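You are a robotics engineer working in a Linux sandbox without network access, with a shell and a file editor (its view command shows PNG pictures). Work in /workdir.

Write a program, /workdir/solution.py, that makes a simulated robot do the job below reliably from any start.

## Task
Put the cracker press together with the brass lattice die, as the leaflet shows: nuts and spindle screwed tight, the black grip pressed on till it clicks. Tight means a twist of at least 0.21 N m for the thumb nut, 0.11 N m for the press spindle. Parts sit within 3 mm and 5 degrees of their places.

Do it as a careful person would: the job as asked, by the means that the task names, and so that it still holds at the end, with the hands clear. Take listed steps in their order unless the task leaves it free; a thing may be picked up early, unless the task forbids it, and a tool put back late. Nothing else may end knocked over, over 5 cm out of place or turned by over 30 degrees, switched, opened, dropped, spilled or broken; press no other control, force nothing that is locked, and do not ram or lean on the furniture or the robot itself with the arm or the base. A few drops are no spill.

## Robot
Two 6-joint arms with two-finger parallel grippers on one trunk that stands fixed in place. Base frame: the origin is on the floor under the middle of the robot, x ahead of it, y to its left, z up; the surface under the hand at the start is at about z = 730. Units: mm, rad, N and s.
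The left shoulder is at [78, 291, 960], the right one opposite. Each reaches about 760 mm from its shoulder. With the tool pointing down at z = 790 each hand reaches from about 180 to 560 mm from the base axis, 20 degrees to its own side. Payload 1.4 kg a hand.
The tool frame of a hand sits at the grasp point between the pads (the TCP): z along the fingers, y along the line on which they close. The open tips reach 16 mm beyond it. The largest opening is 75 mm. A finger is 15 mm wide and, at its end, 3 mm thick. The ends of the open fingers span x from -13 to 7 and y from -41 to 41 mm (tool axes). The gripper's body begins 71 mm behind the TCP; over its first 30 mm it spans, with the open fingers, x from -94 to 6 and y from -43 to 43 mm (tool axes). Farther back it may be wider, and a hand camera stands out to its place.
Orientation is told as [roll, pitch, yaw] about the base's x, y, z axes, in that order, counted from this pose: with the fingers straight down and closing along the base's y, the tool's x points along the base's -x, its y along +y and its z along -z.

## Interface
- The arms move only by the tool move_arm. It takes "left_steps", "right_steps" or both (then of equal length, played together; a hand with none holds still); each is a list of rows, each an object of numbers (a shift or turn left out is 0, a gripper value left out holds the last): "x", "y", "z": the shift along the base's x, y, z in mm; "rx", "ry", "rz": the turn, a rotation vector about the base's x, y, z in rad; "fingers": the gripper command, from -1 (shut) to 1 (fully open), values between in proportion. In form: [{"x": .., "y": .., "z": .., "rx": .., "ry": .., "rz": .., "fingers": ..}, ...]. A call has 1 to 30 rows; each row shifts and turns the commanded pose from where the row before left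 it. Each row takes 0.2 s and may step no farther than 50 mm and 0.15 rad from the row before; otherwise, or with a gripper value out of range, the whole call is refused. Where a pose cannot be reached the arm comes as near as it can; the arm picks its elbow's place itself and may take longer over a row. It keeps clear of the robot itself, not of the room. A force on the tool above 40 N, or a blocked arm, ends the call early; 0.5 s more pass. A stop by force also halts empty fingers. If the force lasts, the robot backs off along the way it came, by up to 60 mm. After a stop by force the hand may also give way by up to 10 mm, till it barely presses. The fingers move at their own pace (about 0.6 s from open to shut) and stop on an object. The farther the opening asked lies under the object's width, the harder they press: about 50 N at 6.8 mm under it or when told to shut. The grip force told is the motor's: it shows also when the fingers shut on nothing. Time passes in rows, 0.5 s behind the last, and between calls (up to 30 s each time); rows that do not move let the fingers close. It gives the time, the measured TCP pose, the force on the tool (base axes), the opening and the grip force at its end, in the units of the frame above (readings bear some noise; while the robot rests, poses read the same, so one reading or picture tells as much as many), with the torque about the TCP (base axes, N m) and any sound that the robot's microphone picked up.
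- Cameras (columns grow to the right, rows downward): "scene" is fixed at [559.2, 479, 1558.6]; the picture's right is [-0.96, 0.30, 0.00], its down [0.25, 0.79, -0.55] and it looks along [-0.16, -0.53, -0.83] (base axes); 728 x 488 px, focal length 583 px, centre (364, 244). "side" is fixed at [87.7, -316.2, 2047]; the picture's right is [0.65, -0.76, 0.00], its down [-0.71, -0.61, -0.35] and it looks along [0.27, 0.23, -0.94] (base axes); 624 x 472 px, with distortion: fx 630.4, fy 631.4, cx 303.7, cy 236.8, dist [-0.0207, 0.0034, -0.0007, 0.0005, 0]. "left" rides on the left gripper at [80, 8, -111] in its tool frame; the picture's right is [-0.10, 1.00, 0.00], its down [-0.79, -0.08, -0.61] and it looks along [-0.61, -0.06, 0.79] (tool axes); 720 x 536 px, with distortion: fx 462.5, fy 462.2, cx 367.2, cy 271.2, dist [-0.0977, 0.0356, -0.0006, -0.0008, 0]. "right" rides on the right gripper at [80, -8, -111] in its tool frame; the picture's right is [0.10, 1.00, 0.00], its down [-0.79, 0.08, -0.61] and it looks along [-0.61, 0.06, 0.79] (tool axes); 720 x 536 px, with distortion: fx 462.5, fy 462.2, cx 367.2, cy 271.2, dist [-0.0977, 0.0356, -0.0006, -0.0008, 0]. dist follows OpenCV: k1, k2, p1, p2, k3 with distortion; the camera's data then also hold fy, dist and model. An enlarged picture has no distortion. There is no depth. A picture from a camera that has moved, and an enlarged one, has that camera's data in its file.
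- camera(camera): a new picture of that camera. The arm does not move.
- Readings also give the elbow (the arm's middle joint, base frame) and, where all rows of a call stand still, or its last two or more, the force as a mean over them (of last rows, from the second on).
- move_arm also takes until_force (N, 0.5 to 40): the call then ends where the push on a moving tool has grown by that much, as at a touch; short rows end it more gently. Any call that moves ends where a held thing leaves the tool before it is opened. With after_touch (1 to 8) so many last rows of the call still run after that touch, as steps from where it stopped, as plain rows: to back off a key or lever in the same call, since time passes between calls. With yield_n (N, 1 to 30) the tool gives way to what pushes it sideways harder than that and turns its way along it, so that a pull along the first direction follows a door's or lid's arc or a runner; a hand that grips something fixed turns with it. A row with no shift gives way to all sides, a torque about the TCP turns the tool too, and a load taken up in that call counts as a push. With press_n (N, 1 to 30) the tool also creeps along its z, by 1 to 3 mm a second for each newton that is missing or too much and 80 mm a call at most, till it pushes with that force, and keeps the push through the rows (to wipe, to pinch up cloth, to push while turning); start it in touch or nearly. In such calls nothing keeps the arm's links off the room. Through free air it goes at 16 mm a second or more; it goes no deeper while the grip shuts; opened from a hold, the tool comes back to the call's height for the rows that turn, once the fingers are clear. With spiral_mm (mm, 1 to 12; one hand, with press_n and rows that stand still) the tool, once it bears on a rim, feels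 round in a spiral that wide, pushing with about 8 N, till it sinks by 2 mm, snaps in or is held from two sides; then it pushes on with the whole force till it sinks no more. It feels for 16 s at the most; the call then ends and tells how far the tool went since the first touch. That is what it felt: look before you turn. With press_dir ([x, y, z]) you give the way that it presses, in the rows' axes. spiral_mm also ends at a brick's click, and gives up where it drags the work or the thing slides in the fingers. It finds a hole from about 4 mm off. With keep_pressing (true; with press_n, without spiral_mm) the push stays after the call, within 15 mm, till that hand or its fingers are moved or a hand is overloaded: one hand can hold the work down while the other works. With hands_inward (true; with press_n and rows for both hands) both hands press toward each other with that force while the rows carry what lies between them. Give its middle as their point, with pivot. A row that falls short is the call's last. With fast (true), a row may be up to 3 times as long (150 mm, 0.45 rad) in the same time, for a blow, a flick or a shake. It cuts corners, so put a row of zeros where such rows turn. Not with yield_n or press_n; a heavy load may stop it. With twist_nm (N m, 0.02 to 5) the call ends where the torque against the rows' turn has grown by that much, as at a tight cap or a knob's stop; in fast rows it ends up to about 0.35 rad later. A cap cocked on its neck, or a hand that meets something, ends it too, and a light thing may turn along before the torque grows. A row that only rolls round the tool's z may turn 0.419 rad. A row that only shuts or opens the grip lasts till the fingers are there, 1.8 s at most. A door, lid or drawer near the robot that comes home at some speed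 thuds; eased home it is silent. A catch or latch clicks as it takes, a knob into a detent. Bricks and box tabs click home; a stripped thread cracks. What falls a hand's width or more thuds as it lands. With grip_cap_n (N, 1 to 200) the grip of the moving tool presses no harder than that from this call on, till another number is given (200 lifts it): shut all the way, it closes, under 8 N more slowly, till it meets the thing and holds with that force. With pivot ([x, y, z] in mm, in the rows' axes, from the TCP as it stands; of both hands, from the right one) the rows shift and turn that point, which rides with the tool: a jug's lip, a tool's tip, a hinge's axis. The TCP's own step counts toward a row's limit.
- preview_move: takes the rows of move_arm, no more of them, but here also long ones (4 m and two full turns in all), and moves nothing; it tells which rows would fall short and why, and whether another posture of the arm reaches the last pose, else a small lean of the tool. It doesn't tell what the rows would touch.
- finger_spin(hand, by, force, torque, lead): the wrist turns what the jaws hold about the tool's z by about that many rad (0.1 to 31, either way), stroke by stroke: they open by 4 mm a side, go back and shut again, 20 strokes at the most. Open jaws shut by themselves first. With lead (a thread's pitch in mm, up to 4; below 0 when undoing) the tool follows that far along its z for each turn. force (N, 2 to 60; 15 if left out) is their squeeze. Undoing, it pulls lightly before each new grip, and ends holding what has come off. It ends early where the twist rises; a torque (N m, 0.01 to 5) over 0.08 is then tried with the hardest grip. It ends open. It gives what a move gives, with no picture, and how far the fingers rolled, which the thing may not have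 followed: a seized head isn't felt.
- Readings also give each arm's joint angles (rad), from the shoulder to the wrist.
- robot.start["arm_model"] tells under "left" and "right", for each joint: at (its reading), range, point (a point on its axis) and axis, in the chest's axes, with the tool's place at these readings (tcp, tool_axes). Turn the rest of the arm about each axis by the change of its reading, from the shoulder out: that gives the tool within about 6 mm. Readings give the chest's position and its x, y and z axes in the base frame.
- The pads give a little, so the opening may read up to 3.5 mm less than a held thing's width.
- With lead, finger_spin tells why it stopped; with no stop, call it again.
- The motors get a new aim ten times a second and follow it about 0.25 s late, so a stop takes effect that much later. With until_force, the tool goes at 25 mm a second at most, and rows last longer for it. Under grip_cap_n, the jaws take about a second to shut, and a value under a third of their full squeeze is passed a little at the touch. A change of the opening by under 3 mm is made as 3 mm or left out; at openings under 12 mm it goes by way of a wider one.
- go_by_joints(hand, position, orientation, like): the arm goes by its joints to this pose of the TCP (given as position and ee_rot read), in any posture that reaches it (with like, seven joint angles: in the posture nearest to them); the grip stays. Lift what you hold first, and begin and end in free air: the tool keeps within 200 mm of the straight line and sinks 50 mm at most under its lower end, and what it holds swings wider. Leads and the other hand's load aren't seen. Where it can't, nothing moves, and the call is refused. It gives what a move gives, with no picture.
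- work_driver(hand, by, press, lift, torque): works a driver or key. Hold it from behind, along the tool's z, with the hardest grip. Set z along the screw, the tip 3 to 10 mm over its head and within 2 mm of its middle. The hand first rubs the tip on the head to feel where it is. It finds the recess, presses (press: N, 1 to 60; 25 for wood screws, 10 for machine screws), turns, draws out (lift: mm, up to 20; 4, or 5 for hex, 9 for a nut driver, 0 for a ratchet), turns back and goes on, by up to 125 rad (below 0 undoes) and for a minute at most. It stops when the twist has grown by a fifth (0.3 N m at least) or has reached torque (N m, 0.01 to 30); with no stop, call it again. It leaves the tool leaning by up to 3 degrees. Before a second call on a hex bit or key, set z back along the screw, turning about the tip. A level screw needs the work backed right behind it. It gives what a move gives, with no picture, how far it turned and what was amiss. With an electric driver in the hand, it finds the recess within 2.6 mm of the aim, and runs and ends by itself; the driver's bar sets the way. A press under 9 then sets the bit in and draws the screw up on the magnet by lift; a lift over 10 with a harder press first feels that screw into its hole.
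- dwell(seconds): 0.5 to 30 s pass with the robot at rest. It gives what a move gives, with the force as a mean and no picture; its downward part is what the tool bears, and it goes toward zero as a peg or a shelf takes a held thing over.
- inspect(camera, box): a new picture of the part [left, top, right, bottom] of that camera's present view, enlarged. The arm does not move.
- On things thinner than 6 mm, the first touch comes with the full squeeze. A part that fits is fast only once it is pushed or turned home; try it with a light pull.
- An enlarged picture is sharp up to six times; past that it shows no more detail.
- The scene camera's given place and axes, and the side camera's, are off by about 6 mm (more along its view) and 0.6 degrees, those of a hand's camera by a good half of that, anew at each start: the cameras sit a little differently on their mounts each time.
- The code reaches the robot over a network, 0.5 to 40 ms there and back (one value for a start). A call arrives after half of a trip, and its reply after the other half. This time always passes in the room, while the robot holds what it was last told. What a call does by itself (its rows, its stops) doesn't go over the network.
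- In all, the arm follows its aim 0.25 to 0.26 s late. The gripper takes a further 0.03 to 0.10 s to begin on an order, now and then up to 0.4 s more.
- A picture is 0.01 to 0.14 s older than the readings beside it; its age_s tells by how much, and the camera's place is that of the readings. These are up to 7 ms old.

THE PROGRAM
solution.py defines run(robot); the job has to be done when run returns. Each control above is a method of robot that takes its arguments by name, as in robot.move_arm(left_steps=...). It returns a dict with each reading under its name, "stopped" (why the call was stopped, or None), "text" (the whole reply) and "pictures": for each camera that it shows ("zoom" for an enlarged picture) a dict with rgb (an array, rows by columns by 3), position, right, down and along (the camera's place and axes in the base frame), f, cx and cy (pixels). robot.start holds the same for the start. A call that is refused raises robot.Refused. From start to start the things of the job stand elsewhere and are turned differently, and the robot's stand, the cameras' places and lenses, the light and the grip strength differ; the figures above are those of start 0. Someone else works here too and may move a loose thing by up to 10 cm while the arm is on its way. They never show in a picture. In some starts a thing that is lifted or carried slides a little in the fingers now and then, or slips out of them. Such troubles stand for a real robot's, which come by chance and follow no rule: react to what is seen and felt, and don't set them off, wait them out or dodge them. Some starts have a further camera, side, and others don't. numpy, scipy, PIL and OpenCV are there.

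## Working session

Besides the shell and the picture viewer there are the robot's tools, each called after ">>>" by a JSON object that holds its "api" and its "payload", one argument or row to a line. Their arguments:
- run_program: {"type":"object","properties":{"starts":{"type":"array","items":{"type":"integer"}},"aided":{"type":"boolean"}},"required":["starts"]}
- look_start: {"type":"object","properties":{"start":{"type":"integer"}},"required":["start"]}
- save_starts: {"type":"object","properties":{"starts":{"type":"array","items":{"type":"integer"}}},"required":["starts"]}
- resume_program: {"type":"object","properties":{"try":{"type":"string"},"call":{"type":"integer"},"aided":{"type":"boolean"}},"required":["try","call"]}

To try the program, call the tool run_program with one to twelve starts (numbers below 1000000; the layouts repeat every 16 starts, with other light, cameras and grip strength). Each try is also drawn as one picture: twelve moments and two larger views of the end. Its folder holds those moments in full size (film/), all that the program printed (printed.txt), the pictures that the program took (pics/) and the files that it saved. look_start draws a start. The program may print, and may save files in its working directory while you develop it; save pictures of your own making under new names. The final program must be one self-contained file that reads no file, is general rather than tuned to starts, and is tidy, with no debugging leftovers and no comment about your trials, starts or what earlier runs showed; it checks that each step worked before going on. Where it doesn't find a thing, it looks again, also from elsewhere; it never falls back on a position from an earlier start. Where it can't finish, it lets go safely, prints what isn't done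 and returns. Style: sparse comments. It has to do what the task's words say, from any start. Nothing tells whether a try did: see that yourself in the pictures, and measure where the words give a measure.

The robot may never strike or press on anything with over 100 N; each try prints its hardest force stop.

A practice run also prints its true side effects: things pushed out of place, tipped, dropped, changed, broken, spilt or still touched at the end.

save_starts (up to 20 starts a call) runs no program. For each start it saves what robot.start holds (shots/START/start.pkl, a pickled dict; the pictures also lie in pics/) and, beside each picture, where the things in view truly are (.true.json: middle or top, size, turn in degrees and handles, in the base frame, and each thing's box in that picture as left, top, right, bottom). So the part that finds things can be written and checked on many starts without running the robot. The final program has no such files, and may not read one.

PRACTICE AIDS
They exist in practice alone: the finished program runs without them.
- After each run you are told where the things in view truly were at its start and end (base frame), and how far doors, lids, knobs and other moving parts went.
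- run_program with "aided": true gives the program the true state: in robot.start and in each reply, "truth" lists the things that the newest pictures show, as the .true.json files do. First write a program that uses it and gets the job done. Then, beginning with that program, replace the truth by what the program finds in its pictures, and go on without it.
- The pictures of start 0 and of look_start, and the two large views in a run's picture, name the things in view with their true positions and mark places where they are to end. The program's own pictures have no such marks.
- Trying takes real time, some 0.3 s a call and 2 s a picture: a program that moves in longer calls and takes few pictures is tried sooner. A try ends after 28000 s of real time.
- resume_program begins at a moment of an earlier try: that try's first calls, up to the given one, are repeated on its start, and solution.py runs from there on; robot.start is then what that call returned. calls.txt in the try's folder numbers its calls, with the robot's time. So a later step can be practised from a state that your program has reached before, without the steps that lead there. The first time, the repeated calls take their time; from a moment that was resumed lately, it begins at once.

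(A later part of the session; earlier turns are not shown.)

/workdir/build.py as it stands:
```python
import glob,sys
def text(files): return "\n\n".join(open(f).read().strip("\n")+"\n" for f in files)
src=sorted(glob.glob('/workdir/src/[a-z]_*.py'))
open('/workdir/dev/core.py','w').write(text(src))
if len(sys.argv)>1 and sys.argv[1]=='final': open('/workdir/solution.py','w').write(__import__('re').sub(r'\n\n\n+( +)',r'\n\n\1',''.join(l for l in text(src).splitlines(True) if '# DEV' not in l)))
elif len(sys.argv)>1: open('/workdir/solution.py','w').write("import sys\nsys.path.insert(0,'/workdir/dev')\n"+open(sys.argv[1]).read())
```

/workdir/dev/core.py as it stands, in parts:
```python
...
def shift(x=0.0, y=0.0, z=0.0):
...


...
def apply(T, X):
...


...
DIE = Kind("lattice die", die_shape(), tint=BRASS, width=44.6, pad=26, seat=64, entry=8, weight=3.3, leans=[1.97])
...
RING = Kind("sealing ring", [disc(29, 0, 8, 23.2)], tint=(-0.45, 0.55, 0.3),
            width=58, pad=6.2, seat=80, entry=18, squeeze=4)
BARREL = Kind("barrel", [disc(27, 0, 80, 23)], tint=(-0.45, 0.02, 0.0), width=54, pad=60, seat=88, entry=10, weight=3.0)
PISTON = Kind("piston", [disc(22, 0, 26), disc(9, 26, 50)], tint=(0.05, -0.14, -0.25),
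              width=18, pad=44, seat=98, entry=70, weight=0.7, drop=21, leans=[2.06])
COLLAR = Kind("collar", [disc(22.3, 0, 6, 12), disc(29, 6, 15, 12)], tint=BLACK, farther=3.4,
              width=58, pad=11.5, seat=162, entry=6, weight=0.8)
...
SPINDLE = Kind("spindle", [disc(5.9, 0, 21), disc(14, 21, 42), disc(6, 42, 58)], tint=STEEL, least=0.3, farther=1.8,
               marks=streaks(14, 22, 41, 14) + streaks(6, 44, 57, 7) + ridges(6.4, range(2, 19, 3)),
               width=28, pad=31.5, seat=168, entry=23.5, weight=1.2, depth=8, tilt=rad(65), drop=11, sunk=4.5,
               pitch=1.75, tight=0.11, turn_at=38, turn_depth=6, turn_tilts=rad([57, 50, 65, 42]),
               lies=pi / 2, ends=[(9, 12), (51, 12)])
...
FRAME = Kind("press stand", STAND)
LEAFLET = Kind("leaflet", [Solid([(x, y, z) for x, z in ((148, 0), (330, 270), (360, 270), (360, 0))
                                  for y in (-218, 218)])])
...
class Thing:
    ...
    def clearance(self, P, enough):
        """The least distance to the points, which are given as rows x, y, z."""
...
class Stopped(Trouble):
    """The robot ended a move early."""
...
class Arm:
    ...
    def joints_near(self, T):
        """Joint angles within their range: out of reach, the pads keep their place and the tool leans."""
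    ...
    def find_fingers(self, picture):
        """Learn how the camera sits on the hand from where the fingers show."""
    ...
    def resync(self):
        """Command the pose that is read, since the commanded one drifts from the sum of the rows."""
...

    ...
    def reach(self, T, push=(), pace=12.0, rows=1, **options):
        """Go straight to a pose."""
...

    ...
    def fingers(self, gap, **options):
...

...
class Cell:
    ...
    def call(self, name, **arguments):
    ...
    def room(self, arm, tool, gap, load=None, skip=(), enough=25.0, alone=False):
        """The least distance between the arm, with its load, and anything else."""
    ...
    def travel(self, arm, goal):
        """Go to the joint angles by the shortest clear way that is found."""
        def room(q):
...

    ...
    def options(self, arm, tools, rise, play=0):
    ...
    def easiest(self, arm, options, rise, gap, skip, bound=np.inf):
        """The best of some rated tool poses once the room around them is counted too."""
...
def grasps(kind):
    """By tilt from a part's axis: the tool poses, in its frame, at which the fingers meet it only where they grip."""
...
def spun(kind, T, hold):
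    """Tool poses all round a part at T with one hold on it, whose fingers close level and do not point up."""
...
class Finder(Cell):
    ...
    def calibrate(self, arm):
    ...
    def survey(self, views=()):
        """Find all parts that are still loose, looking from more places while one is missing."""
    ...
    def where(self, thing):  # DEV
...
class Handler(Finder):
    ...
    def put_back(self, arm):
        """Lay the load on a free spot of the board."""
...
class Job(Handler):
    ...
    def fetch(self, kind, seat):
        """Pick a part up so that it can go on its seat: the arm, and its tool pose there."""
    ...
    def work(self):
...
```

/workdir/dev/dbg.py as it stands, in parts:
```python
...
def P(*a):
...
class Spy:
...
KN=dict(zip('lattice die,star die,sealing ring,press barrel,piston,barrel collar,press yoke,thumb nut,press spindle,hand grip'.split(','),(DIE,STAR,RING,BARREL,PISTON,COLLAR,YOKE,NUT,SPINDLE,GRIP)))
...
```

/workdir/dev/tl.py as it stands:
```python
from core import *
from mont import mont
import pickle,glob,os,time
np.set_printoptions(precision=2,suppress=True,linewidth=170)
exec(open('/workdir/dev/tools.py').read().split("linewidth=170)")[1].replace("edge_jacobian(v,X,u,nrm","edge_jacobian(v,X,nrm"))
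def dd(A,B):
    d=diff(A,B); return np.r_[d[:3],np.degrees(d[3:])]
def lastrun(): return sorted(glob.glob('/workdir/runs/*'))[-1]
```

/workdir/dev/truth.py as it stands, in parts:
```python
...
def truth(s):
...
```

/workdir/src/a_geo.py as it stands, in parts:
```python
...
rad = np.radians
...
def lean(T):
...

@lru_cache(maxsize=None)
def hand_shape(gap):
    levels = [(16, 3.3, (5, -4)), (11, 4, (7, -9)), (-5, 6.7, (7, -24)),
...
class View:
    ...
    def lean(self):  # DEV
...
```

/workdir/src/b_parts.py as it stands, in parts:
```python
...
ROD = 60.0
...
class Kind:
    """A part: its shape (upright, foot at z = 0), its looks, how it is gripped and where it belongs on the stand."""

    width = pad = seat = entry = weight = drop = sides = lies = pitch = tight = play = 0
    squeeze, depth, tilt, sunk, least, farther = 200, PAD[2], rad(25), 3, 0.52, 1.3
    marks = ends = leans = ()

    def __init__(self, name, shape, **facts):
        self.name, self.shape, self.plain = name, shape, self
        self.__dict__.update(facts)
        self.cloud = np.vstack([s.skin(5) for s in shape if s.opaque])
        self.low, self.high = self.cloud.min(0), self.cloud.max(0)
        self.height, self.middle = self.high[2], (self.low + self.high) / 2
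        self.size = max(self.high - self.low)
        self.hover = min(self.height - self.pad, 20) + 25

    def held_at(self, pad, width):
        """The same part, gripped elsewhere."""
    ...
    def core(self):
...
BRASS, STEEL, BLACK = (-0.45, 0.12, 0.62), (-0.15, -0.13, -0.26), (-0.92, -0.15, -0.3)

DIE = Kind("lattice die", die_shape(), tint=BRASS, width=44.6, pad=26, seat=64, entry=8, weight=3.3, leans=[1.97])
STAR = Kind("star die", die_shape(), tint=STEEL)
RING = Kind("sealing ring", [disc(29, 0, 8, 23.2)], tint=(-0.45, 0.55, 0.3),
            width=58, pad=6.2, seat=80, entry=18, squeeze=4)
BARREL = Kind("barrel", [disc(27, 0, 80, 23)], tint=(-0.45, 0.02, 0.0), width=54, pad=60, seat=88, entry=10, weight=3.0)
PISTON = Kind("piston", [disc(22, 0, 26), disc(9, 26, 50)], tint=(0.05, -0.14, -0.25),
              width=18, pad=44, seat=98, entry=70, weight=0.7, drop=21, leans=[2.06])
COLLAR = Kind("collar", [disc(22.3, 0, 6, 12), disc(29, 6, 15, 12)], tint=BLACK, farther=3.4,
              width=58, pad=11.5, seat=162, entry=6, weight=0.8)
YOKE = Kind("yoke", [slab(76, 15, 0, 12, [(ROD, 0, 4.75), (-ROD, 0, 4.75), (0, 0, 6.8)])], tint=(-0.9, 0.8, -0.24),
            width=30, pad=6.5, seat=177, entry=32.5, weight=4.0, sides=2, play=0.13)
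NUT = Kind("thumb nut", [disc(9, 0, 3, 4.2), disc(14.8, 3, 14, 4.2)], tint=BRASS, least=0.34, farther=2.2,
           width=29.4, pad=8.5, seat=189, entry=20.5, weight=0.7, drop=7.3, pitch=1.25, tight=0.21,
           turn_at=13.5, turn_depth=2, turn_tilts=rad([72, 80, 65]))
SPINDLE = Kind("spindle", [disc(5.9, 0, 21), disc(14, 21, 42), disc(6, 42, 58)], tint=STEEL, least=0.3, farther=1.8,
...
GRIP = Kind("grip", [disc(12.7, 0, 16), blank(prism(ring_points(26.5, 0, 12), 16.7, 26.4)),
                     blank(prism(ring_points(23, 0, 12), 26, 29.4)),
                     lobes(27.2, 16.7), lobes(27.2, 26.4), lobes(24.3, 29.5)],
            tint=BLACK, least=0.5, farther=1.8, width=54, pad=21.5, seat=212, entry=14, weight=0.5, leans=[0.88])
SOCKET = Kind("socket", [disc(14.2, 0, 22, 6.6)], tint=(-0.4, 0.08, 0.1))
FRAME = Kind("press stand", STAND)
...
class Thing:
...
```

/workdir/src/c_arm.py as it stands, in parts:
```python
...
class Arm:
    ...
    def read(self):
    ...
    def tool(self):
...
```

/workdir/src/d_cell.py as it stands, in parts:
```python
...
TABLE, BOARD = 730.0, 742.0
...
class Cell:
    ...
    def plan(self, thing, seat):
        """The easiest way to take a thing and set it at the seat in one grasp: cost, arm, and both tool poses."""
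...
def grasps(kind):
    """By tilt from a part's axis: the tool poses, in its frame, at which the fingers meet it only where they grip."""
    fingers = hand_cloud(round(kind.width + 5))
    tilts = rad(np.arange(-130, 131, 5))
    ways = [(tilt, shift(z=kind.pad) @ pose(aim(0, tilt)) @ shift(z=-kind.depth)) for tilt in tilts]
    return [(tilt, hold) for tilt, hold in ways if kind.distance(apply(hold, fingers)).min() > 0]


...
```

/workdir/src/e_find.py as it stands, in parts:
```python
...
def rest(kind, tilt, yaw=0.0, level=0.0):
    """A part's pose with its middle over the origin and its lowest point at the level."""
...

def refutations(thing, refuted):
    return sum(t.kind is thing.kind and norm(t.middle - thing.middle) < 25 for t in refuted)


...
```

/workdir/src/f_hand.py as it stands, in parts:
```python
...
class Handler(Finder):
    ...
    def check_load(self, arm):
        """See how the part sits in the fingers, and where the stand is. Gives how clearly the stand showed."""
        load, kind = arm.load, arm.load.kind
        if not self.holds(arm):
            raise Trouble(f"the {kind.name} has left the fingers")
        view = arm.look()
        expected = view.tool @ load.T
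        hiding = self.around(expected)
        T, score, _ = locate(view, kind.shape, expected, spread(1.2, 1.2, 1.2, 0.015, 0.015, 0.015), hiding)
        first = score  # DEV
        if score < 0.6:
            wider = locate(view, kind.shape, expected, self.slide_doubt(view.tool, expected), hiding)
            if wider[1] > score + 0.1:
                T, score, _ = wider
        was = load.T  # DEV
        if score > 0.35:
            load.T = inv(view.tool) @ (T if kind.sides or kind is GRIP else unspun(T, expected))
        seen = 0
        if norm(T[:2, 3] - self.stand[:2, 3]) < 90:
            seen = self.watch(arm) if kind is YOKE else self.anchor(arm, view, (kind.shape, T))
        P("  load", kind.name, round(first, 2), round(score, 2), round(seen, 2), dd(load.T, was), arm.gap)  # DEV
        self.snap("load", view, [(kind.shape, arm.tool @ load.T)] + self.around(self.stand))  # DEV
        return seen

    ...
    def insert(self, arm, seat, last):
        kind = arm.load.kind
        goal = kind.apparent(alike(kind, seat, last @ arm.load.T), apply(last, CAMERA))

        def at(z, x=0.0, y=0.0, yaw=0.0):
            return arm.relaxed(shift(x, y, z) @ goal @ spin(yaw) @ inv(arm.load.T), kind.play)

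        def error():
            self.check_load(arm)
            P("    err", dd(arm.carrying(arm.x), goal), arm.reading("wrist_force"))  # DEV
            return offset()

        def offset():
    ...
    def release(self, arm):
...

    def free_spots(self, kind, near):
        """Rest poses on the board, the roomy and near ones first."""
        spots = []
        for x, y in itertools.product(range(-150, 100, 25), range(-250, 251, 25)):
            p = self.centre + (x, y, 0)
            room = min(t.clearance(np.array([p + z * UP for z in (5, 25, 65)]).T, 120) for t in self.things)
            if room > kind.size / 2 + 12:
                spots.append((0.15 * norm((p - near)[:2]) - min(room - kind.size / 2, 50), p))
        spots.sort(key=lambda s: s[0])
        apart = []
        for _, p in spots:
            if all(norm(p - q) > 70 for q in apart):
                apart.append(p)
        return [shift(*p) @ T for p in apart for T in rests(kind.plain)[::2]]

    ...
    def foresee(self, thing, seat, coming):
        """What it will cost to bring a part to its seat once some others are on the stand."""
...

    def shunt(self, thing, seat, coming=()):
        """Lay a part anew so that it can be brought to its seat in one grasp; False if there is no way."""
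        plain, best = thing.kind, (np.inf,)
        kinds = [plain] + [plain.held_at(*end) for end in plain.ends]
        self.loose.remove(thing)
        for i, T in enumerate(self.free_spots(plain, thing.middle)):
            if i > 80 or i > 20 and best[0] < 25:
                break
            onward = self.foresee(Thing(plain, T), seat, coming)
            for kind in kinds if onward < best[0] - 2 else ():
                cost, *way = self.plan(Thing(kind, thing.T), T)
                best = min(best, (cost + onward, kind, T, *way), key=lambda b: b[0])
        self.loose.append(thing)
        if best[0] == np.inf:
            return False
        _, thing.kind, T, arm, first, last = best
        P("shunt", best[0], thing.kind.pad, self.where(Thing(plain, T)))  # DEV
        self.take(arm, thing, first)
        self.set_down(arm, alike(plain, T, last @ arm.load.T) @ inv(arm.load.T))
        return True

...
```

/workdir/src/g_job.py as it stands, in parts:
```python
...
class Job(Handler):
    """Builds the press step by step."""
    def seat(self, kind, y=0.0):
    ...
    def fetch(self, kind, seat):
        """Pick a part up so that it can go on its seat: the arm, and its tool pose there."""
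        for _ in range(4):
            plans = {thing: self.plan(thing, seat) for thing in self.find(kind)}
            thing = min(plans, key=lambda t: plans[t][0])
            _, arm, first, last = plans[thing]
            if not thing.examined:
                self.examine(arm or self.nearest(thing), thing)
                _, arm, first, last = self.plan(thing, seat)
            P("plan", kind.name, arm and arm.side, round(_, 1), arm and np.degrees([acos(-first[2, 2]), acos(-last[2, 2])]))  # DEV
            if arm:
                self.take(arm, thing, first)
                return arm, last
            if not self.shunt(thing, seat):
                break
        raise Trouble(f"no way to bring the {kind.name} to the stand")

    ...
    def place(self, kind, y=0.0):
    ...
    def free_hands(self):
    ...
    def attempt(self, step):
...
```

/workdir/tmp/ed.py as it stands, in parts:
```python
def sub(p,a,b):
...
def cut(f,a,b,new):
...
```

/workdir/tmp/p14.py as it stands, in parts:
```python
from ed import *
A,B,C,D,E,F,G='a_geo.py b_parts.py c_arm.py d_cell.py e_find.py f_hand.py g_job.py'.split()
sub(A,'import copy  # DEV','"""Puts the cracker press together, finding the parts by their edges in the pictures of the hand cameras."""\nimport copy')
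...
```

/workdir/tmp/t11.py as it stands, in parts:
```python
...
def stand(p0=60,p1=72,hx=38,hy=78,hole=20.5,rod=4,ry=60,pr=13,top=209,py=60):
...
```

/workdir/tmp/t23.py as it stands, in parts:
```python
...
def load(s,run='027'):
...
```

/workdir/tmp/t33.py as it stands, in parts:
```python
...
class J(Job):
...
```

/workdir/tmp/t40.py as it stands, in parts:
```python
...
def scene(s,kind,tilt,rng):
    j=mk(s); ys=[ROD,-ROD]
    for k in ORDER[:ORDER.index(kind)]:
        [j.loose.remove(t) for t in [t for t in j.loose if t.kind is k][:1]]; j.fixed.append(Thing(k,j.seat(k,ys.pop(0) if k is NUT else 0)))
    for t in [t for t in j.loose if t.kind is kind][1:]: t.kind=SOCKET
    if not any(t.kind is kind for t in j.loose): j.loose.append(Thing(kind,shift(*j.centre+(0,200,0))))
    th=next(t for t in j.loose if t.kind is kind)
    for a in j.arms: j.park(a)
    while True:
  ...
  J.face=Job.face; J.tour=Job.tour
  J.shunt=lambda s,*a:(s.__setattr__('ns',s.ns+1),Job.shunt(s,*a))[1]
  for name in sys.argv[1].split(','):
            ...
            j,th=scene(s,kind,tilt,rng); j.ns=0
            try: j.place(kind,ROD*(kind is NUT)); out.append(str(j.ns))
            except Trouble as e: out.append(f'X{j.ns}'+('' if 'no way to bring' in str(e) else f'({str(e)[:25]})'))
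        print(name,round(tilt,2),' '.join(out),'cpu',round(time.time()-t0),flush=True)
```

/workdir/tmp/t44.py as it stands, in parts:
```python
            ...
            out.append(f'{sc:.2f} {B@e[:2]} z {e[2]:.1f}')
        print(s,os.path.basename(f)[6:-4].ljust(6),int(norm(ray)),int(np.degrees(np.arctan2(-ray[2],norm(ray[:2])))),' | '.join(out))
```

View /workdir/tmp/a.png

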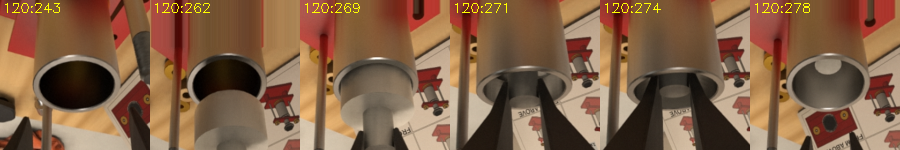

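```bash
cd /workdir; cmp solution.py tmp/final_v2.py && echo same; grep -h "left the tool" -A12 runs/04[37]_*/log.txt | grep "^survey\|STOP" | cut -c1-330 | head -30
```

```text
same
   STOP 618 move_arm stopped in row 11 (right hand): the held thing left the tool; the commanded pose is now the measured one
   STOP 896 move_arm stopped in row 11 (right hand): the held thing left the tool; the commanded pose is now the measured one
   STOP 901 move_arm stopped in row 11 (right hand): the held thing left the tool; the commanded pose is now the measured one
   STOP 910 move_arm stopped in row 12 (right hand): the held thing left the tool; the commanded pose is now the measured one
   STOP 324 move_arm stopped in row 5 (right hand): the held thing left the tool; the commanded pose is now the measured one
survey [('ar die', 0.77, -133, 241, 17, 0), ('grip', 0.86, -47, -222, 15, 0), ('socket', 0.74, 79, -150, 11, 0), ('pindle', 0.41, -8, -283, 14, 90), ('mb nut', 0.72, 119, -205, 7, 0)]
survey [('ar die', 0.77, -133, 241, 17, 0), ('grip', 0.86, -47, -222, 15, 0), ('socket', 0.74, 79, -150, 11, 0), ('mb nut', 0.59, -148, -273, 7, 0), ('pindle', 0.41, -7, -284, 14, 90), ('mb nut', 0.73, 118, -206, 7, 0)]
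   STOP 745 move_arm stopped in row 10 (right hand): the held thing left the tool; the commanded pose is now the measured one
   STOP 827 move_arm stopped in row 9 (right hand): the held thing left the tool; the commanded pose is now the measured one
   STOP 845 move_arm stopped in row 9 (right hand): the held thing left the tool; the commanded pose is now the measured one
   STOP 726 move_arm stopped in row 12 (left hand): the held thing left the tool; the commanded pose is now the measured one
   STOP 670 move_arm stopped in row 10 (right hand): the held thing left the tool; the commanded pose is now the measured one
   STOP 695 move_arm stopped in row 9 (right hand): the held thing left the tool; the commanded pose is now the measured one
   STOP 719 move_arm stopped in row 8 (right hand): the held thing left the tool; the commanded pose is now the measured one
   STOP 845 move_arm stopped in row 8 (right hand): the held thing left the tool; the commanded pose is now the measured one
   STOP 850 move_arm stopped in row 8 (right hand): the held thing left the tool; the commanded pose is now the measured one
   STOP 1051 move_arm stopped in row 7 (right hand): the held thing left the tool; the commanded pose is now the measured one
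survey [('ar die', 0.78, -137, 239, 17, 0), ('grip', 0.87, -153, -247, 15, 0), ('socket', 0.74, 83, -149, 11, 0), ('pindle', 0.48, 83, -214, 14, 90)]
   STOP 1419 move_arm stopped in row 4 (right hand): the held thing left the tool; the commanded pose is now the measured one
survey [('ar die', 0.78, -136, 240, 17, 0), ('socket', 0.74, 84, -148, 11, 0), ('grip', 0.86, -127, -242, 15, 0)]
   STOP 666 move_arm stopped in row 9 (right hand): the held thing left the tool; the commanded pose is now the measured one
   STOP 594 move_arm stopped in row 11 (right hand): the held thing left the tool; the commanded pose is now the measured one
   STOP 1167 move_arm stopped in row 5 (right hand): the held thing left the tool; the commanded pose is now the measured one
survey [('ar die', 0.67, -134, 241, 17, 0), ('socket', 0.72, 80, -151, 11, 0), ('grip', 0.82, 38, -301, 15, 0)]
   STOP 260 move_arm stopped in row 5 (left hand): the held thing left the tool; the commanded pose is now the measured one
survey [('collar', 0.79, 97, 291, 8, 0), ('ar die', 0.7, -134, 241, 17, 0), ('grip', 0.83, -44, -131, 15, 0), ('yoke', 0.95, -130, -10, 6, 0), ('socket', 0.77, 79, -150, 11, 0), ('mb nut', 0.69, 119, -88, 7, 0), ('pindle', 0.5, 55, -250, 14, 90), ('piston', 0.82, 0, 136, 25, 0)]
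survey [('collar', 0.79, 96, 292, 8, 0), ('ar die', 0.7, -135, 241, 17, 0), ('grip', 0.83, -45, -131, 15, 0), ('yoke', 0.95, -131, -10, 6, 0), ('socket', 0.77, 79, -150, 11, 0), ('mb nut', 0.69, 119, -89, 7, 0), ('pindle', 0.5, 53, -250, 14, 90), ('piston', 0.84, 0, 136, 25, 0), ('mb nut', 0.65, -119, -261, 7, 0)]
   STOP 837 move_arm stopped in row 10 (right hand): the held thing left the tool; the commanded pose is now the measured one
   STOP 838 move_arm stopped in row 10 (right hand): the held thing left the tool; the commanded pose is now the measured one
   STOP 552 move_arm stopped in row 9 (right hand): the held thing left the tool; the commanded pose is now the measured one
```

```bash
cd /workdir; rm -rf src_bak9; cp -r src src_bak9; cd tmp; cat > p17.py <<'E'
from ed import *
A,B,C,D,E,F,G='a_geo.py b_parts.py c_arm.py d_cell.py e_find.py f_hand.py g_job.py'.split()
sub(B,'    marks = ends = leans = ()\n','    marks = ends = leans = ()\n    reversible = False\n')
sub(B,'width=44.6, pad=26, seat=64, entry=8, weight=3.3, leans=[1.97])','\n           width=44.6, pad=26, seat=64, entry=8, weight=3.3, leans=[1.97], ends=[(12, 58)])')
sub(B,'tint=BRASS, \n','tint=BRASS,\n')
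sub(B,'entry=18, squeeze=4)','entry=18, squeeze=4, reversible=True)')
sub(B,'tint=(-0.45, 0.02, 0.0), width=54, pad=60, seat=88, entry=10, weight=3.0)','tint=(-0.45, 0.02, 0.0),\n              width=54, pad=60, seat=88, entry=10, weight=3.0, leans=[pi / 2], reversible=True)')
sub(B,'drop=21, leans=[2.06])','drop=21, leans=[pi / 2, 2.06], ends=[(19, 44)])')
sub(B,'entry=6, weight=0.8)','entry=6, weight=0.8, leans=[pi / 2], ends=[(8.5, 58)])')
sub(B,'turn_tilts=rad([72, 80, 65]))','turn_tilts=rad([72, 80, 65]), leans=[pi / 2], ends=[(6, 29.4)])')
sub(B,'entry=14, weight=0.5, leans=[0.88])','entry=14, weight=0.5,\n            leans=[0.88, pi / 2], ends=[(7, 25.4)])')
cut(E,'@lru_cache(maxsize=None)\ndef rests','\n\ndef refutations','''def lying(kind, tilt, level=0.0):
    """A part's poses at one tilt, turned every way that makes a difference."""
    if kind is YOKE:
        return [rest(kind, 0, a, level) for a in np.arange(18) * pi / 18 if tilt == 0]
    n = 1 if tilt in (0, pi) else 16 if kind.lies else 10
    return [rest(kind, tilt, a, level) for a in np.arange(n) * 2 * pi / n]


@lru_cache(maxsize=None)
def rests(kind, odd=False):
    """How a part usually lies, or else how it may when it has fallen over or off the board."""
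    if not odd:
        return lying(kind, kind.lies)
    tilts = sorted({0, pi / 2, 0 if kind.reversible else pi, *kind.leans})
    places = [(t, z) for t in tilts for z in (0, TABLE - BOARD) if (t, z) != (kind.lies, 0)]
    return [T for t, z in places + [(0.6, TABLE - BOARD)] * (kind is NUT) for T in lying(kind, t, z)]
''')
sub(D,'rad(np.arange(-130, 131, 5))','rad(np.arange(-160, 161, 5))')
sub(F,'(T if kind.sides or kind is GRIP else','(T if kind.sides or kind.plain is GRIP else')
sub(F,'def free_spots(self, kind, near):\n        """Rest poses on the board, the roomy and near ones first."""','def free_spots(self, kind, near, tilt):\n        """Poses at a tilt on the board, the roomy and near ones first."""')
sub(F,'for T in rests(kind.plain)[::2]]','for T in lying(kind.plain, tilt)[::2]]')
sub(F,'''        kind = arm.load.kind
        for lift, T in itertools.product((0, 5, 12), self.free_spots(kind, arm.tool[:3, 3])):
''','''        kind = arm.load.kind
        spots = [T for tilt in (kind.lies, *kind.leans, pi) for T in self.free_spots(kind, arm.tool[:3, 3], tilt)]
        for lift, T in itertools.product((0, 5, 12), spots):
''')
cut(F,'    def shunt(self','        if best[0] == np.inf','''    def shunt(self, thing, seat, coming=()):
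        """Lay a part anew, so that one grasp brings it to its seat or else that it is less overturned."""
        plain, now, best = thing.kind, lean(thing.T), (np.inf,)
        kinds = [plain] + [plain.held_at(*end) for end in plain.ends]
        self.loose.remove(thing)
        for tilt in [plain.lies] + [tilt for tilt in plain.leans if tilt < now + 0.1]:
            for i, T in enumerate(self.free_spots(plain, thing.middle, tilt)):
                if i > 80 or i > 20 and best[0] < 25:
                    break
                onward = min(self.foresee(Thing(plain, T), seat, coming), 50 + tilt if tilt < now - 0.3 else np.inf)
                for kind in kinds if onward < best[0] - 2 else ():
                    cost, *way = self.plan(Thing(kind, thing.T), T)
                    best = min(best, (cost + onward, kind, T, *way), key=lambda b: b[0])
            if best[0] < 25:
                break
        self.loose.append(thing)
''')
sub(G,'''tool pose there."""
        for _ in range(4):''','''tool pose there."""
        for _ in range(5):''')
E
python3 p17.py; python3 ../build.py; python3 - <<'E'
s=open('t40.py').read()
s=s.replace("    for t in [t for t in j.loose if t.kind is kind][1:]: t.kind=SOCKET\n","    for t in [t for t in j.loose if t.kind is kind][1:]: j.loose.remove(t); j.fixed.append(Thing(NUT,j.seat(NUT,-ROD)))\n")
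s=s.replace("J.shunt=lambda s,*a:(s.__setattr__('ns',s.ns+1),Job.shunt(s,*a))[1]","""J.missing=[]; J.examine=lambda s,a,t:setattr(t,'examined',True)
  def take(s,arm,t,tool): s.ns+=f'{np.degrees(lean(t.T)):.0f}{"e"*(t.kind is not t.kind.plain)}@{np.degrees(atan2(tool[2,0],-tool[2,2])):.0f}>'; Job.take(s,arm,t,tool)
  def rel(s,arm): tool=arm.tool; s.ns+=f'{np.degrees(atan2(tool[2,0],-tool[2,2])):.0f},'; return Job.release(s,arm)
  J.take=take; J.release=rel; J.shunt=Job.shunt
  def rec(s): s.free_hands(); s.ns+='R,'; s.loose=[Thing(t.kind.plain,t.T) for t in s.loose]
  J.recover=rec; core.print=lambda *a:0""")
s=s.replace("j.ns=0","j.ns=''").replace("try: j.place(kind,ROD*(kind is NUT));","try: j.attempt(partial(j.place,kind,ROD*(kind is NUT)));")
s=s.replace("' '.join(out)","' | '.join(out)")
open('t40.py','w').write(s)
E
(timeout 570 python3 t40.py GRIP,COLLAR,NUT > o1.txt 2>&1 &) ; timeout 570 python3 t40.py DIE,PISTON > o2.txt 2>&1; cat o1.txt o2.txt | cut -c1-400
```

```text
GRIP 1.57 90@15>-75, | 90@0>-90, | 90@10>-80, | 90@20>-70, | 90@15>-75, | 90e@20>20,90@35>-55, | 90@35>-55, | 90@30>-60, cpu 35
GRIP 3.14 180e@-50>40,90@40>-50, | 180e@-50>40,90@40>-50, | 180e@-50>40,90@40>-50, | 180e@-50>40,90@40>-50, | 180e@-50>40,90@40>-50, | 180e@-50>40,90@35>-55, | 180e@40>-50,90@15>-75, | 180e@-50>40,90@40>-50, cpu 304
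GRIP 0.88 50@5>-45, | 50@-5>-55, | 50@0>-50, | 50@5>-45, | 50@5>-45, | 50@-25>-75, | 50@15>-35, | 50@10>-40, cpu 4
GRIP 1.57 90@15>-75, | 90@0>-90, | 90@10>-80, | 90@20>-70, | 90@15>-75, | 90e@20>20,90@35>-55, | 90@35>-55, | 90@30>-60, cpu 32
COLLAR 1.57 90@-40>50, | 90@40>-50, | 90e@-20>-20,90@15>-75, | 90@40>-50, | 90@-50>40, | 90@30>-60, | 90@-5>-95, | 90@-0>-90, cpu 19
COLLAR 3.14 180e@35>-55,90@10>-80, | 180e@-45>45,90@30>-60, | 180e@35>-55,90@15>-75, | 180e@35>-55,90@15>-75, | 180e@-45>45,90@25>-65, | 180e@-50>40,90@35>-55, | 180e@35>-55,90@10>-80, | 180e@-45>45,90@25>-65, cpu 136
COLLAR 1.57 90@-40>50, | 90@40>-50, | 90e@-20>-20,90@15>-75, | 90@40>-50, | 90@-50>40, | 90@30>-60, | 90@-5>-95, | 90@-0>-90, cpu 19
DIE 1.57 XR,R,R,R,R,R,R, | 90@-40>50,R,0@-30>-30, | XR,R,R,R,R,R,R, | 90@15>-75, | 90@25>-65, | XR,R,R,R,R,R,R, | 90@35>-55, | 90@40>-50, cpu 78
DIE 3.14 180e@-50>17,113@38>-75, | 180e@-35>32,113@43>-70, | 180e@-45>22,113@38>-75, | 180e@-50>17,113@43>-70, | 180e@-35>32,113@43>-70, | 180e@-40>27,113@38>-75, | 180e@-45>22,113@38>-75, | 180e@-45>22,113@38>-75, cpu 70
DIE 1.97 113e@-7>-7,113@38>-75, | 113e@2>2,113@43>-70, | XR,R,R,R,R,R,R, | 113@29>-85, | 113@34>-80, | 113e@-7>-7,113@38>-75, | 113e@-22>-22,113@38>-75, | 113@39>-75, cpu 88
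PISTON 1.57 90@-15>-15,90@40>-50, | 90@-40>50,0@-25>-25, | 90e@-50>40,0@-25>-25, | 90@40>-50, | 90e@5>5,90@40>-50, | 90@-40>50,0@-25>-25, | XR,R,R,R,R,R,R, | 90e@-10>-10,90@40>-50, cpu 175
PISTON 3.14 180e@-55>35,90@45>-45, | 180e@-55>35,90@45>-45, | 180e@-55>35,90@45>-45, | 180e@-55>35,90@45>-45, | 180e@-55>35,90@40>-50, | 180e@-50>40,90@40>-50, | 180e@40>-50,90@40>-50, | 180e@-55>35,90@40>-50, cpu 122
```

```bash
cd /workdir/tmp; cat > t41.py <<'E'
from t40 import *
for kind,tilt,idx in ((DIE,1.97,2),(PISTON,pi/2,6),(DIE,pi/2,0)):
    rng=np.random.default_rng(1)
    for s in (32,33,36,39,40,44,45,46)[:idx+1]: j,th=scene(s,kind,tilt,rng)
    print(kind.name,j.where(th),th.T[:3,2].round(2),[(t.kind.name,j.where(t)[:2],round(t.clearance(apply(th.T,kind.cloud).T,60))) for t in j.things if t is not th and t.clearance(apply(th.T,kind.cloud).T,60)<45])
    for k in [kind]+[kind.held_at(*e) for e in kind.ends]:
      for arm in j.arms:
        o=[]
        for t,hold in grasps(k):
            sp=spun(k,th.T,hold); op=j.options(arm,sp,k.hover)
            if op: o.append((int(round(np.degrees(t))),len(op),round(max(min(j.room(arm,shift(z=z)@T,k.width+10,skip=[th],alone=True) for z in (0,20,40)) for _,T in op))))
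        print(' ',k.pad,arm.side,o)
E
(timeout 500 python3 t40.py NUT > o1.txt 2>&1; timeout 300 python3 t40.py BARREL,RING 1.57 >> o1.txt 2>&1) & python3 t41.py | cut -c1-500; timeout 400 python3 t40.py PISTON 2.06 | cut -c1-400; wait; cat o1.txt | cut -c1-400
```

```text
lattice die [121, 50, 26, 112] [-0.9  -0.22 -0.39] [('press stand', [0, 0], 41), ('leaflet', [254, 0], 8)]
  26 left [(-70, 2, -24), (-65, 3, -24), (-60, 3, -16), (-55, 4, -157), (-50, 4, -170), (-45, 5, -176)]
  26 right [(-70, 5, -5), (-65, 5, -6), (-60, 5, -6), (-55, 5, -157), (-50, 5, -170), (-45, 5, -176)]
  12 left [(-80, 1, -4), (-75, 1, -6), (-70, 2, -14), (-65, 3, -25), (-60, 3, -23), (-55, 4, -7), (-50, 4, -181), (-45, 5, -189), (-40, 3, -193)]
  12 right [(-80, 3, -3), (-75, 5, -3), (-70, 5, -5), (-65, 5, -5), (-60, 5, -6), (-55, 5, -7), (-50, 5, -181), (-45, 5, -189), (-40, 3, -193)]
piston [96, 16, 22, 90] [0.97 0.25 0.  ] [('press stand', [0, 0], 11), ('leaflet', [254, 0], 30)]
  44 left []
  44 right [(110, 1, -2), (115, 5, -5), (120, 5, -7)]
  19 left [(135, 1, -14), (140, 1, -8), (145, 2, -8), (150, 2, -148), (155, 2, -152), (160, 3, -158)]
  19 right [(105, 2, -2), (110, 5, -2), (115, 5, -2), (120, 5, -2), (125, 5, -5), (130, 5, -5), (135, 5, -7), (140, 5, -7), (145, 5, -7), (150, 5, -146), (155, 5, -152), (160, 5, -158)]
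lattice die [-2, 254, 29, 90] [ 0.95 -0.32  0.  ] [('collar', [76, 283], 29)]
  26 left [(85, 3, -1), (90, 5, 9), (95, 5, 15), (100, 5, 21), (105, 5, 25)]
  26 right []
  12 left [(85, 5, 9), (90, 5, 16), (95, 5, 24), (100, 5, 25), (105, 5, 25), (110, 5, 25), (115, 5, 25), (120, 5, 25), (125, 5, 25), (130, 5, 25), (135, 5, 25), (140, 5, 19), (145, 5, 11), (150, 5, -4), (155, 5, -19), (160, 5, -28)]
  12 right [(145, 1, 6), (150, 1, -18), (155, 1, -19), (160, 1, -30)]
PISTON 2.06 118e@-21>-50,90@40>-50, | 118e@-28>0,90@45>-45, | 118e@-18>10,90@45>-45, | 118e@-23>5,90@45>-45, | 118@-2>-30,90@40>-50, | 118e@-43>-15,90@40>-50, | XR,R,R,R,R,R,R, | 118e@-12>-40,90@40>-50, cpu 231
NUT 1.57 XR,R,R,R,R,R,R, | 90@35>-55, | 90@-50>40, | 90@-45>45, | 90@5>-85, | 90@35>-55, | 90e@-30>-30,90@15>-75, | 90@-0>-90, cpu 185
NUT 3.14 180e@-50>40,90@30>-60, | 180e@-50>40,90@25>-65, | 180e@-50>40,90@35>-55, | 180e@-50>40,90@35>-55, | 180e@-50>40,90@35>-55, | 180e@-50>40,90@20>-70, | 180e@-50>40,90@35>-55, | 180e@-50>40,90@35>-55, cpu 158
BARREL 1.57 90@-40>50, | 90@-20>-20,R,90@30>-60, | 90@-25>-25,90@35>-55, | 90@5>-85, | 90@40>-50, | 90@-10>-100, | 90@25>-65, | 90@10>-80, cpu 18
RING 1.57 90@15>-75, | 90@-40>50, | 90@45>-45, | 90@40>-50, | 90@10>-80, | 90@40>-50, | 90@35>-55, | 90@20>-70, cpu 10
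```

```bash
cd /workdir; cat > tmp/e12.py <<'E'
import os; os.environ['OPENBLAS_NUM_THREADS']='1'
from dbg import *
import traceback
def run(robot):
    cv2.setNumThreads(1); spy=Spy(robot,1377); job=Job(spy)
    try:
        job.stand=shift(489,-79,742); job.centre=job.stand[:3,3].copy()
        job.fixed=[Thing(FRAME,job.stand),Thing(LEAFLET,job.stand)]+[Thing(k,job.seat(k)) for k in (DIE,RING,BARREL,PISTON,COLLAR,YOKE,SPINDLE)]+[Thing(NUT,job.seat(NUT,y)) for y in (ROD,-ROD)]
        for a in job.arms:
            a.resync(); a.fingers(75); a.find_fingers(job.call('camera',camera=a.side)['pictures'][a.side])
        job.survey([v for a in job.arms for v in job.calibrate(a)])
        job.skip=17; job.work()
    except Exception: P(traceback.format_exc()); print(traceback.format_exc()[-400:])
    P('END',spy.n,job.now['time_s'],time.process_time())
E
python3 build.py tmp/e12.py; tail -3 runs/054_start116/calls.txt
```

```text
1375 2345.0 s move_arm
1376 2345.0 s camera
1377 2353.5 s move_arm
```

>>> {"api": "resume_program", "payload": {
  "try": "054_start116",
  "call": 1377
}}

```text
start 116: the program ran to its end; ended at 2571 s after 126 calls; force stops 0; side effects: none; picture: runs/055_start116/film.png
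truly, at the start (base frame, mm): lattice die middle [593.0, -35.0, 759.0], turned -179.0 degrees; sealing ring middle [343.0, 81.0, 746.0], turned -170.0 degrees; press barrel middle [546.0, 54.0, 782.0], turned 1.0 degrees; piston middle [458.0, 210.0, 767.0], turned 120.0 degrees; barrel collar middle [552.0, 215.0, 749.0], turned 25.0 degrees; press yoke middle [339.0, -38.0, 748.0], turned 55.0 degrees; thumb nut middle [411.0, -264.0, 749.0], turned -77.0 degrees; thumb nut middle [422.0, -212.0, 749.0], turned -90.0 degrees; press spindle middle [571.0, -148.0, 756.0], turned -118.0 degrees; hand grip middle [541.0, -340.0, 757.0], turned 97.0 degrees; star die middle [350.0, 165.0, 759.0], turned -90.0 degrees; press stand middle [485.0, -75.0, 847.0], turned -90.0 degrees; plywood work board middle [570.0, -75.0, 747.0], turned -90.0 degrees
truly, at the end (base frame, mm): lattice die middle [484.0, -75.0, 823.0], turned 112.0 degrees; sealing ring middle [484.0, -76.0, 826.0], turned 131.0 degrees; press barrel middle [483.0, -76.0, 870.0], turned 24.0 degrees; barrel collar middle [484.0, -75.0, 911.0], turned -14.0 degrees; press yoke middle [485.0, -76.0, 925.0], turned 89.0 degrees; thumb nut middle [485.0, -16.0, 938.0], turned -28.0 degrees; thumb nut middle [483.0, -136.0, 938.0], turned 140.0 degrees; press spindle middle [485.0, -76.0, 938.0], turned -169.0 degrees; hand grip middle [485.0, -76.0, 968.0], turned -164.0 degrees; star die middle [350.0, 165.0, 759.0], turned -90.0 degrees; orange t-shirt middle [560.0, -528.0, 752.0], its own corners (two of the hem, then the upper outer ends) [[583.0, -579.0, 733.0], [554.0, -524.0, 732.0], [622.0, -496.0, 731.0], [445.0, -572.0, 731.0]], the middle of its top edge [525.0, -483.0, 732.0], 22% lying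 open
```

```bash
cd /workdir; grep -v "^fingers\|^calibrate" runs/055_start116/log.txt | cut -c1-150 | head -50; cat runs/055_start116/printed.txt
```

```text
survey [('ar die', 0.68, -136, 242, 17, 0), ('grip', 0.67, 38, -184, 15, 180), ('socket', 0.67, 82, -148, 11, 0)]
===== 17 put the grip on
CHECKPOINT 17 1422 t 2419.3
examine grip 0.7 [39, -184, 15, 180] gone []
plan grip None inf None
shunt 7.138530554041368 7 [-50, -250, 26, 90]
  seen grip 0.39 [ 2.1  -0.88 -0.56  0.    0.06  0.24]
  at [ 0.57  0.29  0.63  0.01 -0.39  0.3 ]
  seen grip 0.42 [ 0.43  1.61 -0.32  0.09 -0.06  0.18]
  at [ 0.57  0.29  0.63  0.01 -0.39  0.3 ]
  gap grip 23.2 52.4
  load grip 0.42 0.42 0 [-0.44 -0.05  1.    0.11 -0.3  -0.37] 23.2
  load grip 0.5 0.5 0 [-0.6   0.27  0.08 -0.03 -1.03 -0.02] 23.2
examine grip 0.51 [-49, -253, 25, 90] gone []
plan grip right 2.3 [25.98 65.  ]
  seen grip 0.45 [-0.96  0.14 -1.48 -0.55  1.41 -0.18]
  at [-0.24 -0.08  0.62  0.01  0.06 -0.22]
  seen grip 0.5 [-0.23 -0.61  0.13 -0.02  0.02 -0.5 ]
  at [-0.23  0.6   0.5   0.03  0.07  0.28]
  gap grip 51.3 52.0
  load grip 0.58 0.58 0 [ 0.59  0.76  0.2   0.   -0.04  0.09] 51.3
  load grip 0.5 0.5 0.5 [-0.08 -0.37 -0.23  0.11  0.29 -0.09] 51.3
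  load grip 0.49 0.49 0.59 [-0.04 -0.06  0.2   0.07  0.24 -0.21] 51.3
    err [ 0.57  2.74 13.62  0.53 -0.87  0.39] [-2.3 -0.7  0.2]
      turn 0 [ 1.68  1.2  13.74] [-2.8 -0.9  0.8]
      turn 1 [2.75 0.04 8.08] [-1.1  0.1 -1.4]
  load grip 0.5 0.5 0.55 [-0.06  0.27  0.08 -0.02  0.04 -0.14] 51.3
    err [ 2.24  0.6   7.86 -0.   -0.41  0.18] [ 6.4  3.3 -0.2]
  load grip 0.5 0.5 0.57 [-0.04 -0.04  0.31 -0.02  0.15 -0.03] 51.3
    err [ 3.16  1.76  2.26  0.28 -0.68  0.08] [-1.2 -1.  -1.4]
  seated grip 0.55 [ 0.77  0.43  0.33  0.26  0.19 -5.37]
===== 18 press the grip home
CHECKPOINT 18 1485 t 2545.0
      LAG 1494 [ 4.4  4.  15.5] [-8.6 -6.6 -2.3] [0.54 0.66 0.87 1.22 1.82 0.46]
  press 7 [-0.3  1.  12.2] [-0.75  0.64  1.85  0.79 -0.83 -0.02] []
  press 11 [-0.7 -0.7 16.2] [-0.87  0.96  0.57  0.94 -0.71 -0.  ] []
  press 15 [-2.8 -0.7 20.3] [-2.05  1.08 -1.2   0.81 -0.03 -0.06] []
  press 19 [-5.8 -2.5 21.4] [-3.28 -0.26 -7.93  0.45  1.53  0.3 ] ['snap']
      LAG 1500 [-0.4 -0.3 -9.6] [-11.2  -7.   -7.5] [0.54 0.72 0.7  1.34 1.82 0.46]
END 1503 2571.0 61.554193476
```

```bash
cd /workdir; cat > tmp/e13.py <<'E'
import os; os.environ['OPENBLAS_NUM_THREADS']='1'
from dbg import *
import traceback
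NM={v:k for k,v in KN.items()}
class J(Job):
    todo=None
    def take(s,arm,thing,tool):
        Job.take(s,arm,thing,tool); k=arm.load.kind
        if k not in s.todo: return
        s.todo.remove(k)
        for tilt in rad(sorted(s.rng.uniform(75,135,3))[::-1]+[70]):
            for h in (15,35,60,85):
                for T in s.free_spots(k,arm.tool[:3,3],tilt)[:15]:
                    t=s.easiest(arm,s.options(arm,spun(k,shift(z=h)@T,inv(arm.load.T)),35),35,k.width+8,[],6)[1]
                    if t is not None:
                        s.travel(arm,arm.joints_near(shift(z=30)@t)); arm.reach(t); arm.fingers(k.width+14); arm.reach(shift(z=30)@t)
                        P('STAGED',k.name,round(np.degrees(tilt)),h,s.where(Thing(k,T))); s.last=k
                        raise Stopped('staged')
    def survey(s,*a):
        Job.survey(s,*a); k=getattr(s,'last',None)
        if k:
            ts=s.robot.nuts if k is NUT else [s.robot.truth[NM[k]]]
            P('TRUE',k.name,[([int(x) for x in np.array(t['centre'])-s.true0],t.get('tilt')) for t in ts],'SEEN',[(round(float(t.merit),2),s.where(t)) for t in s.loose if t.kind is k])
    def handle(s,kind):
        arm,last=s.fetch(kind,s.seat(kind)); s.put_back(arm)
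    def steps(s):
        for n,(name,step) in enumerate(Job.steps(s)):
            if n in (0,1,2,3,4,5,6,7,8,10): yield name,step
        yield 'grip',partial(s.handle,GRIP)
def run(robot):
    cv2.setNumThreads(1); spy=Spy(robot); job=J(spy); n=int(os.getcwd().split('start')[-1]); job.rng=np.random.default_rng(n)
    c=spy.truth['star die']['centre']; job.true0=np.array([c[0]+135,c[1]-240,742])
    job.todo=[[DIE,PISTON,COLLAR,NUT],[BARREL,PISTON,COLLAR,GRIP],[DIE,RING,YOKE,NUT,GRIP],[DIE,PISTON,NUT,GRIP]][n%4]
    try: job.work()
    except Exception: P(traceback.format_exc()); print(traceback.format_exc()[-400:])
    P('END',spy.n,job.now['time_s'],time.process_time())
E
python3 - <<'E'
s=open('/workdir/tmp/e13.py').read()
s=s.replace("NM={","core.print=lambda *a:P('PRINT',*a) if a[0].startswith('Stop') else 0\nNM={")
open('/workdir/tmp/e13.py','w').write(s)
E
python3 build.py tmp/e13.py; python3 - <<'E'
import pickle
for s in (0,1,2,3,4,5,6,11):
    import json,glob
    print(s,[any(t['name']=='star die' for t in json.load(open(f)) ) if isinstance(json.load(open(f)),list) else list(json.load(open(f)))[:2] for f in glob.glob(f'/workdir/shots/{s}/pics/*scene.true.json')])
E
```

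```text
0 [['time_s', 'things']]
1 [['time_s', 'things']]
2 [['time_s', 'things']]
3 [['time_s', 'things']]
4 [['time_s', 'things']]
5 [['time_s', 'things']]
6 [['time_s', 'things']]
11 [['time_s', 'things']]
```

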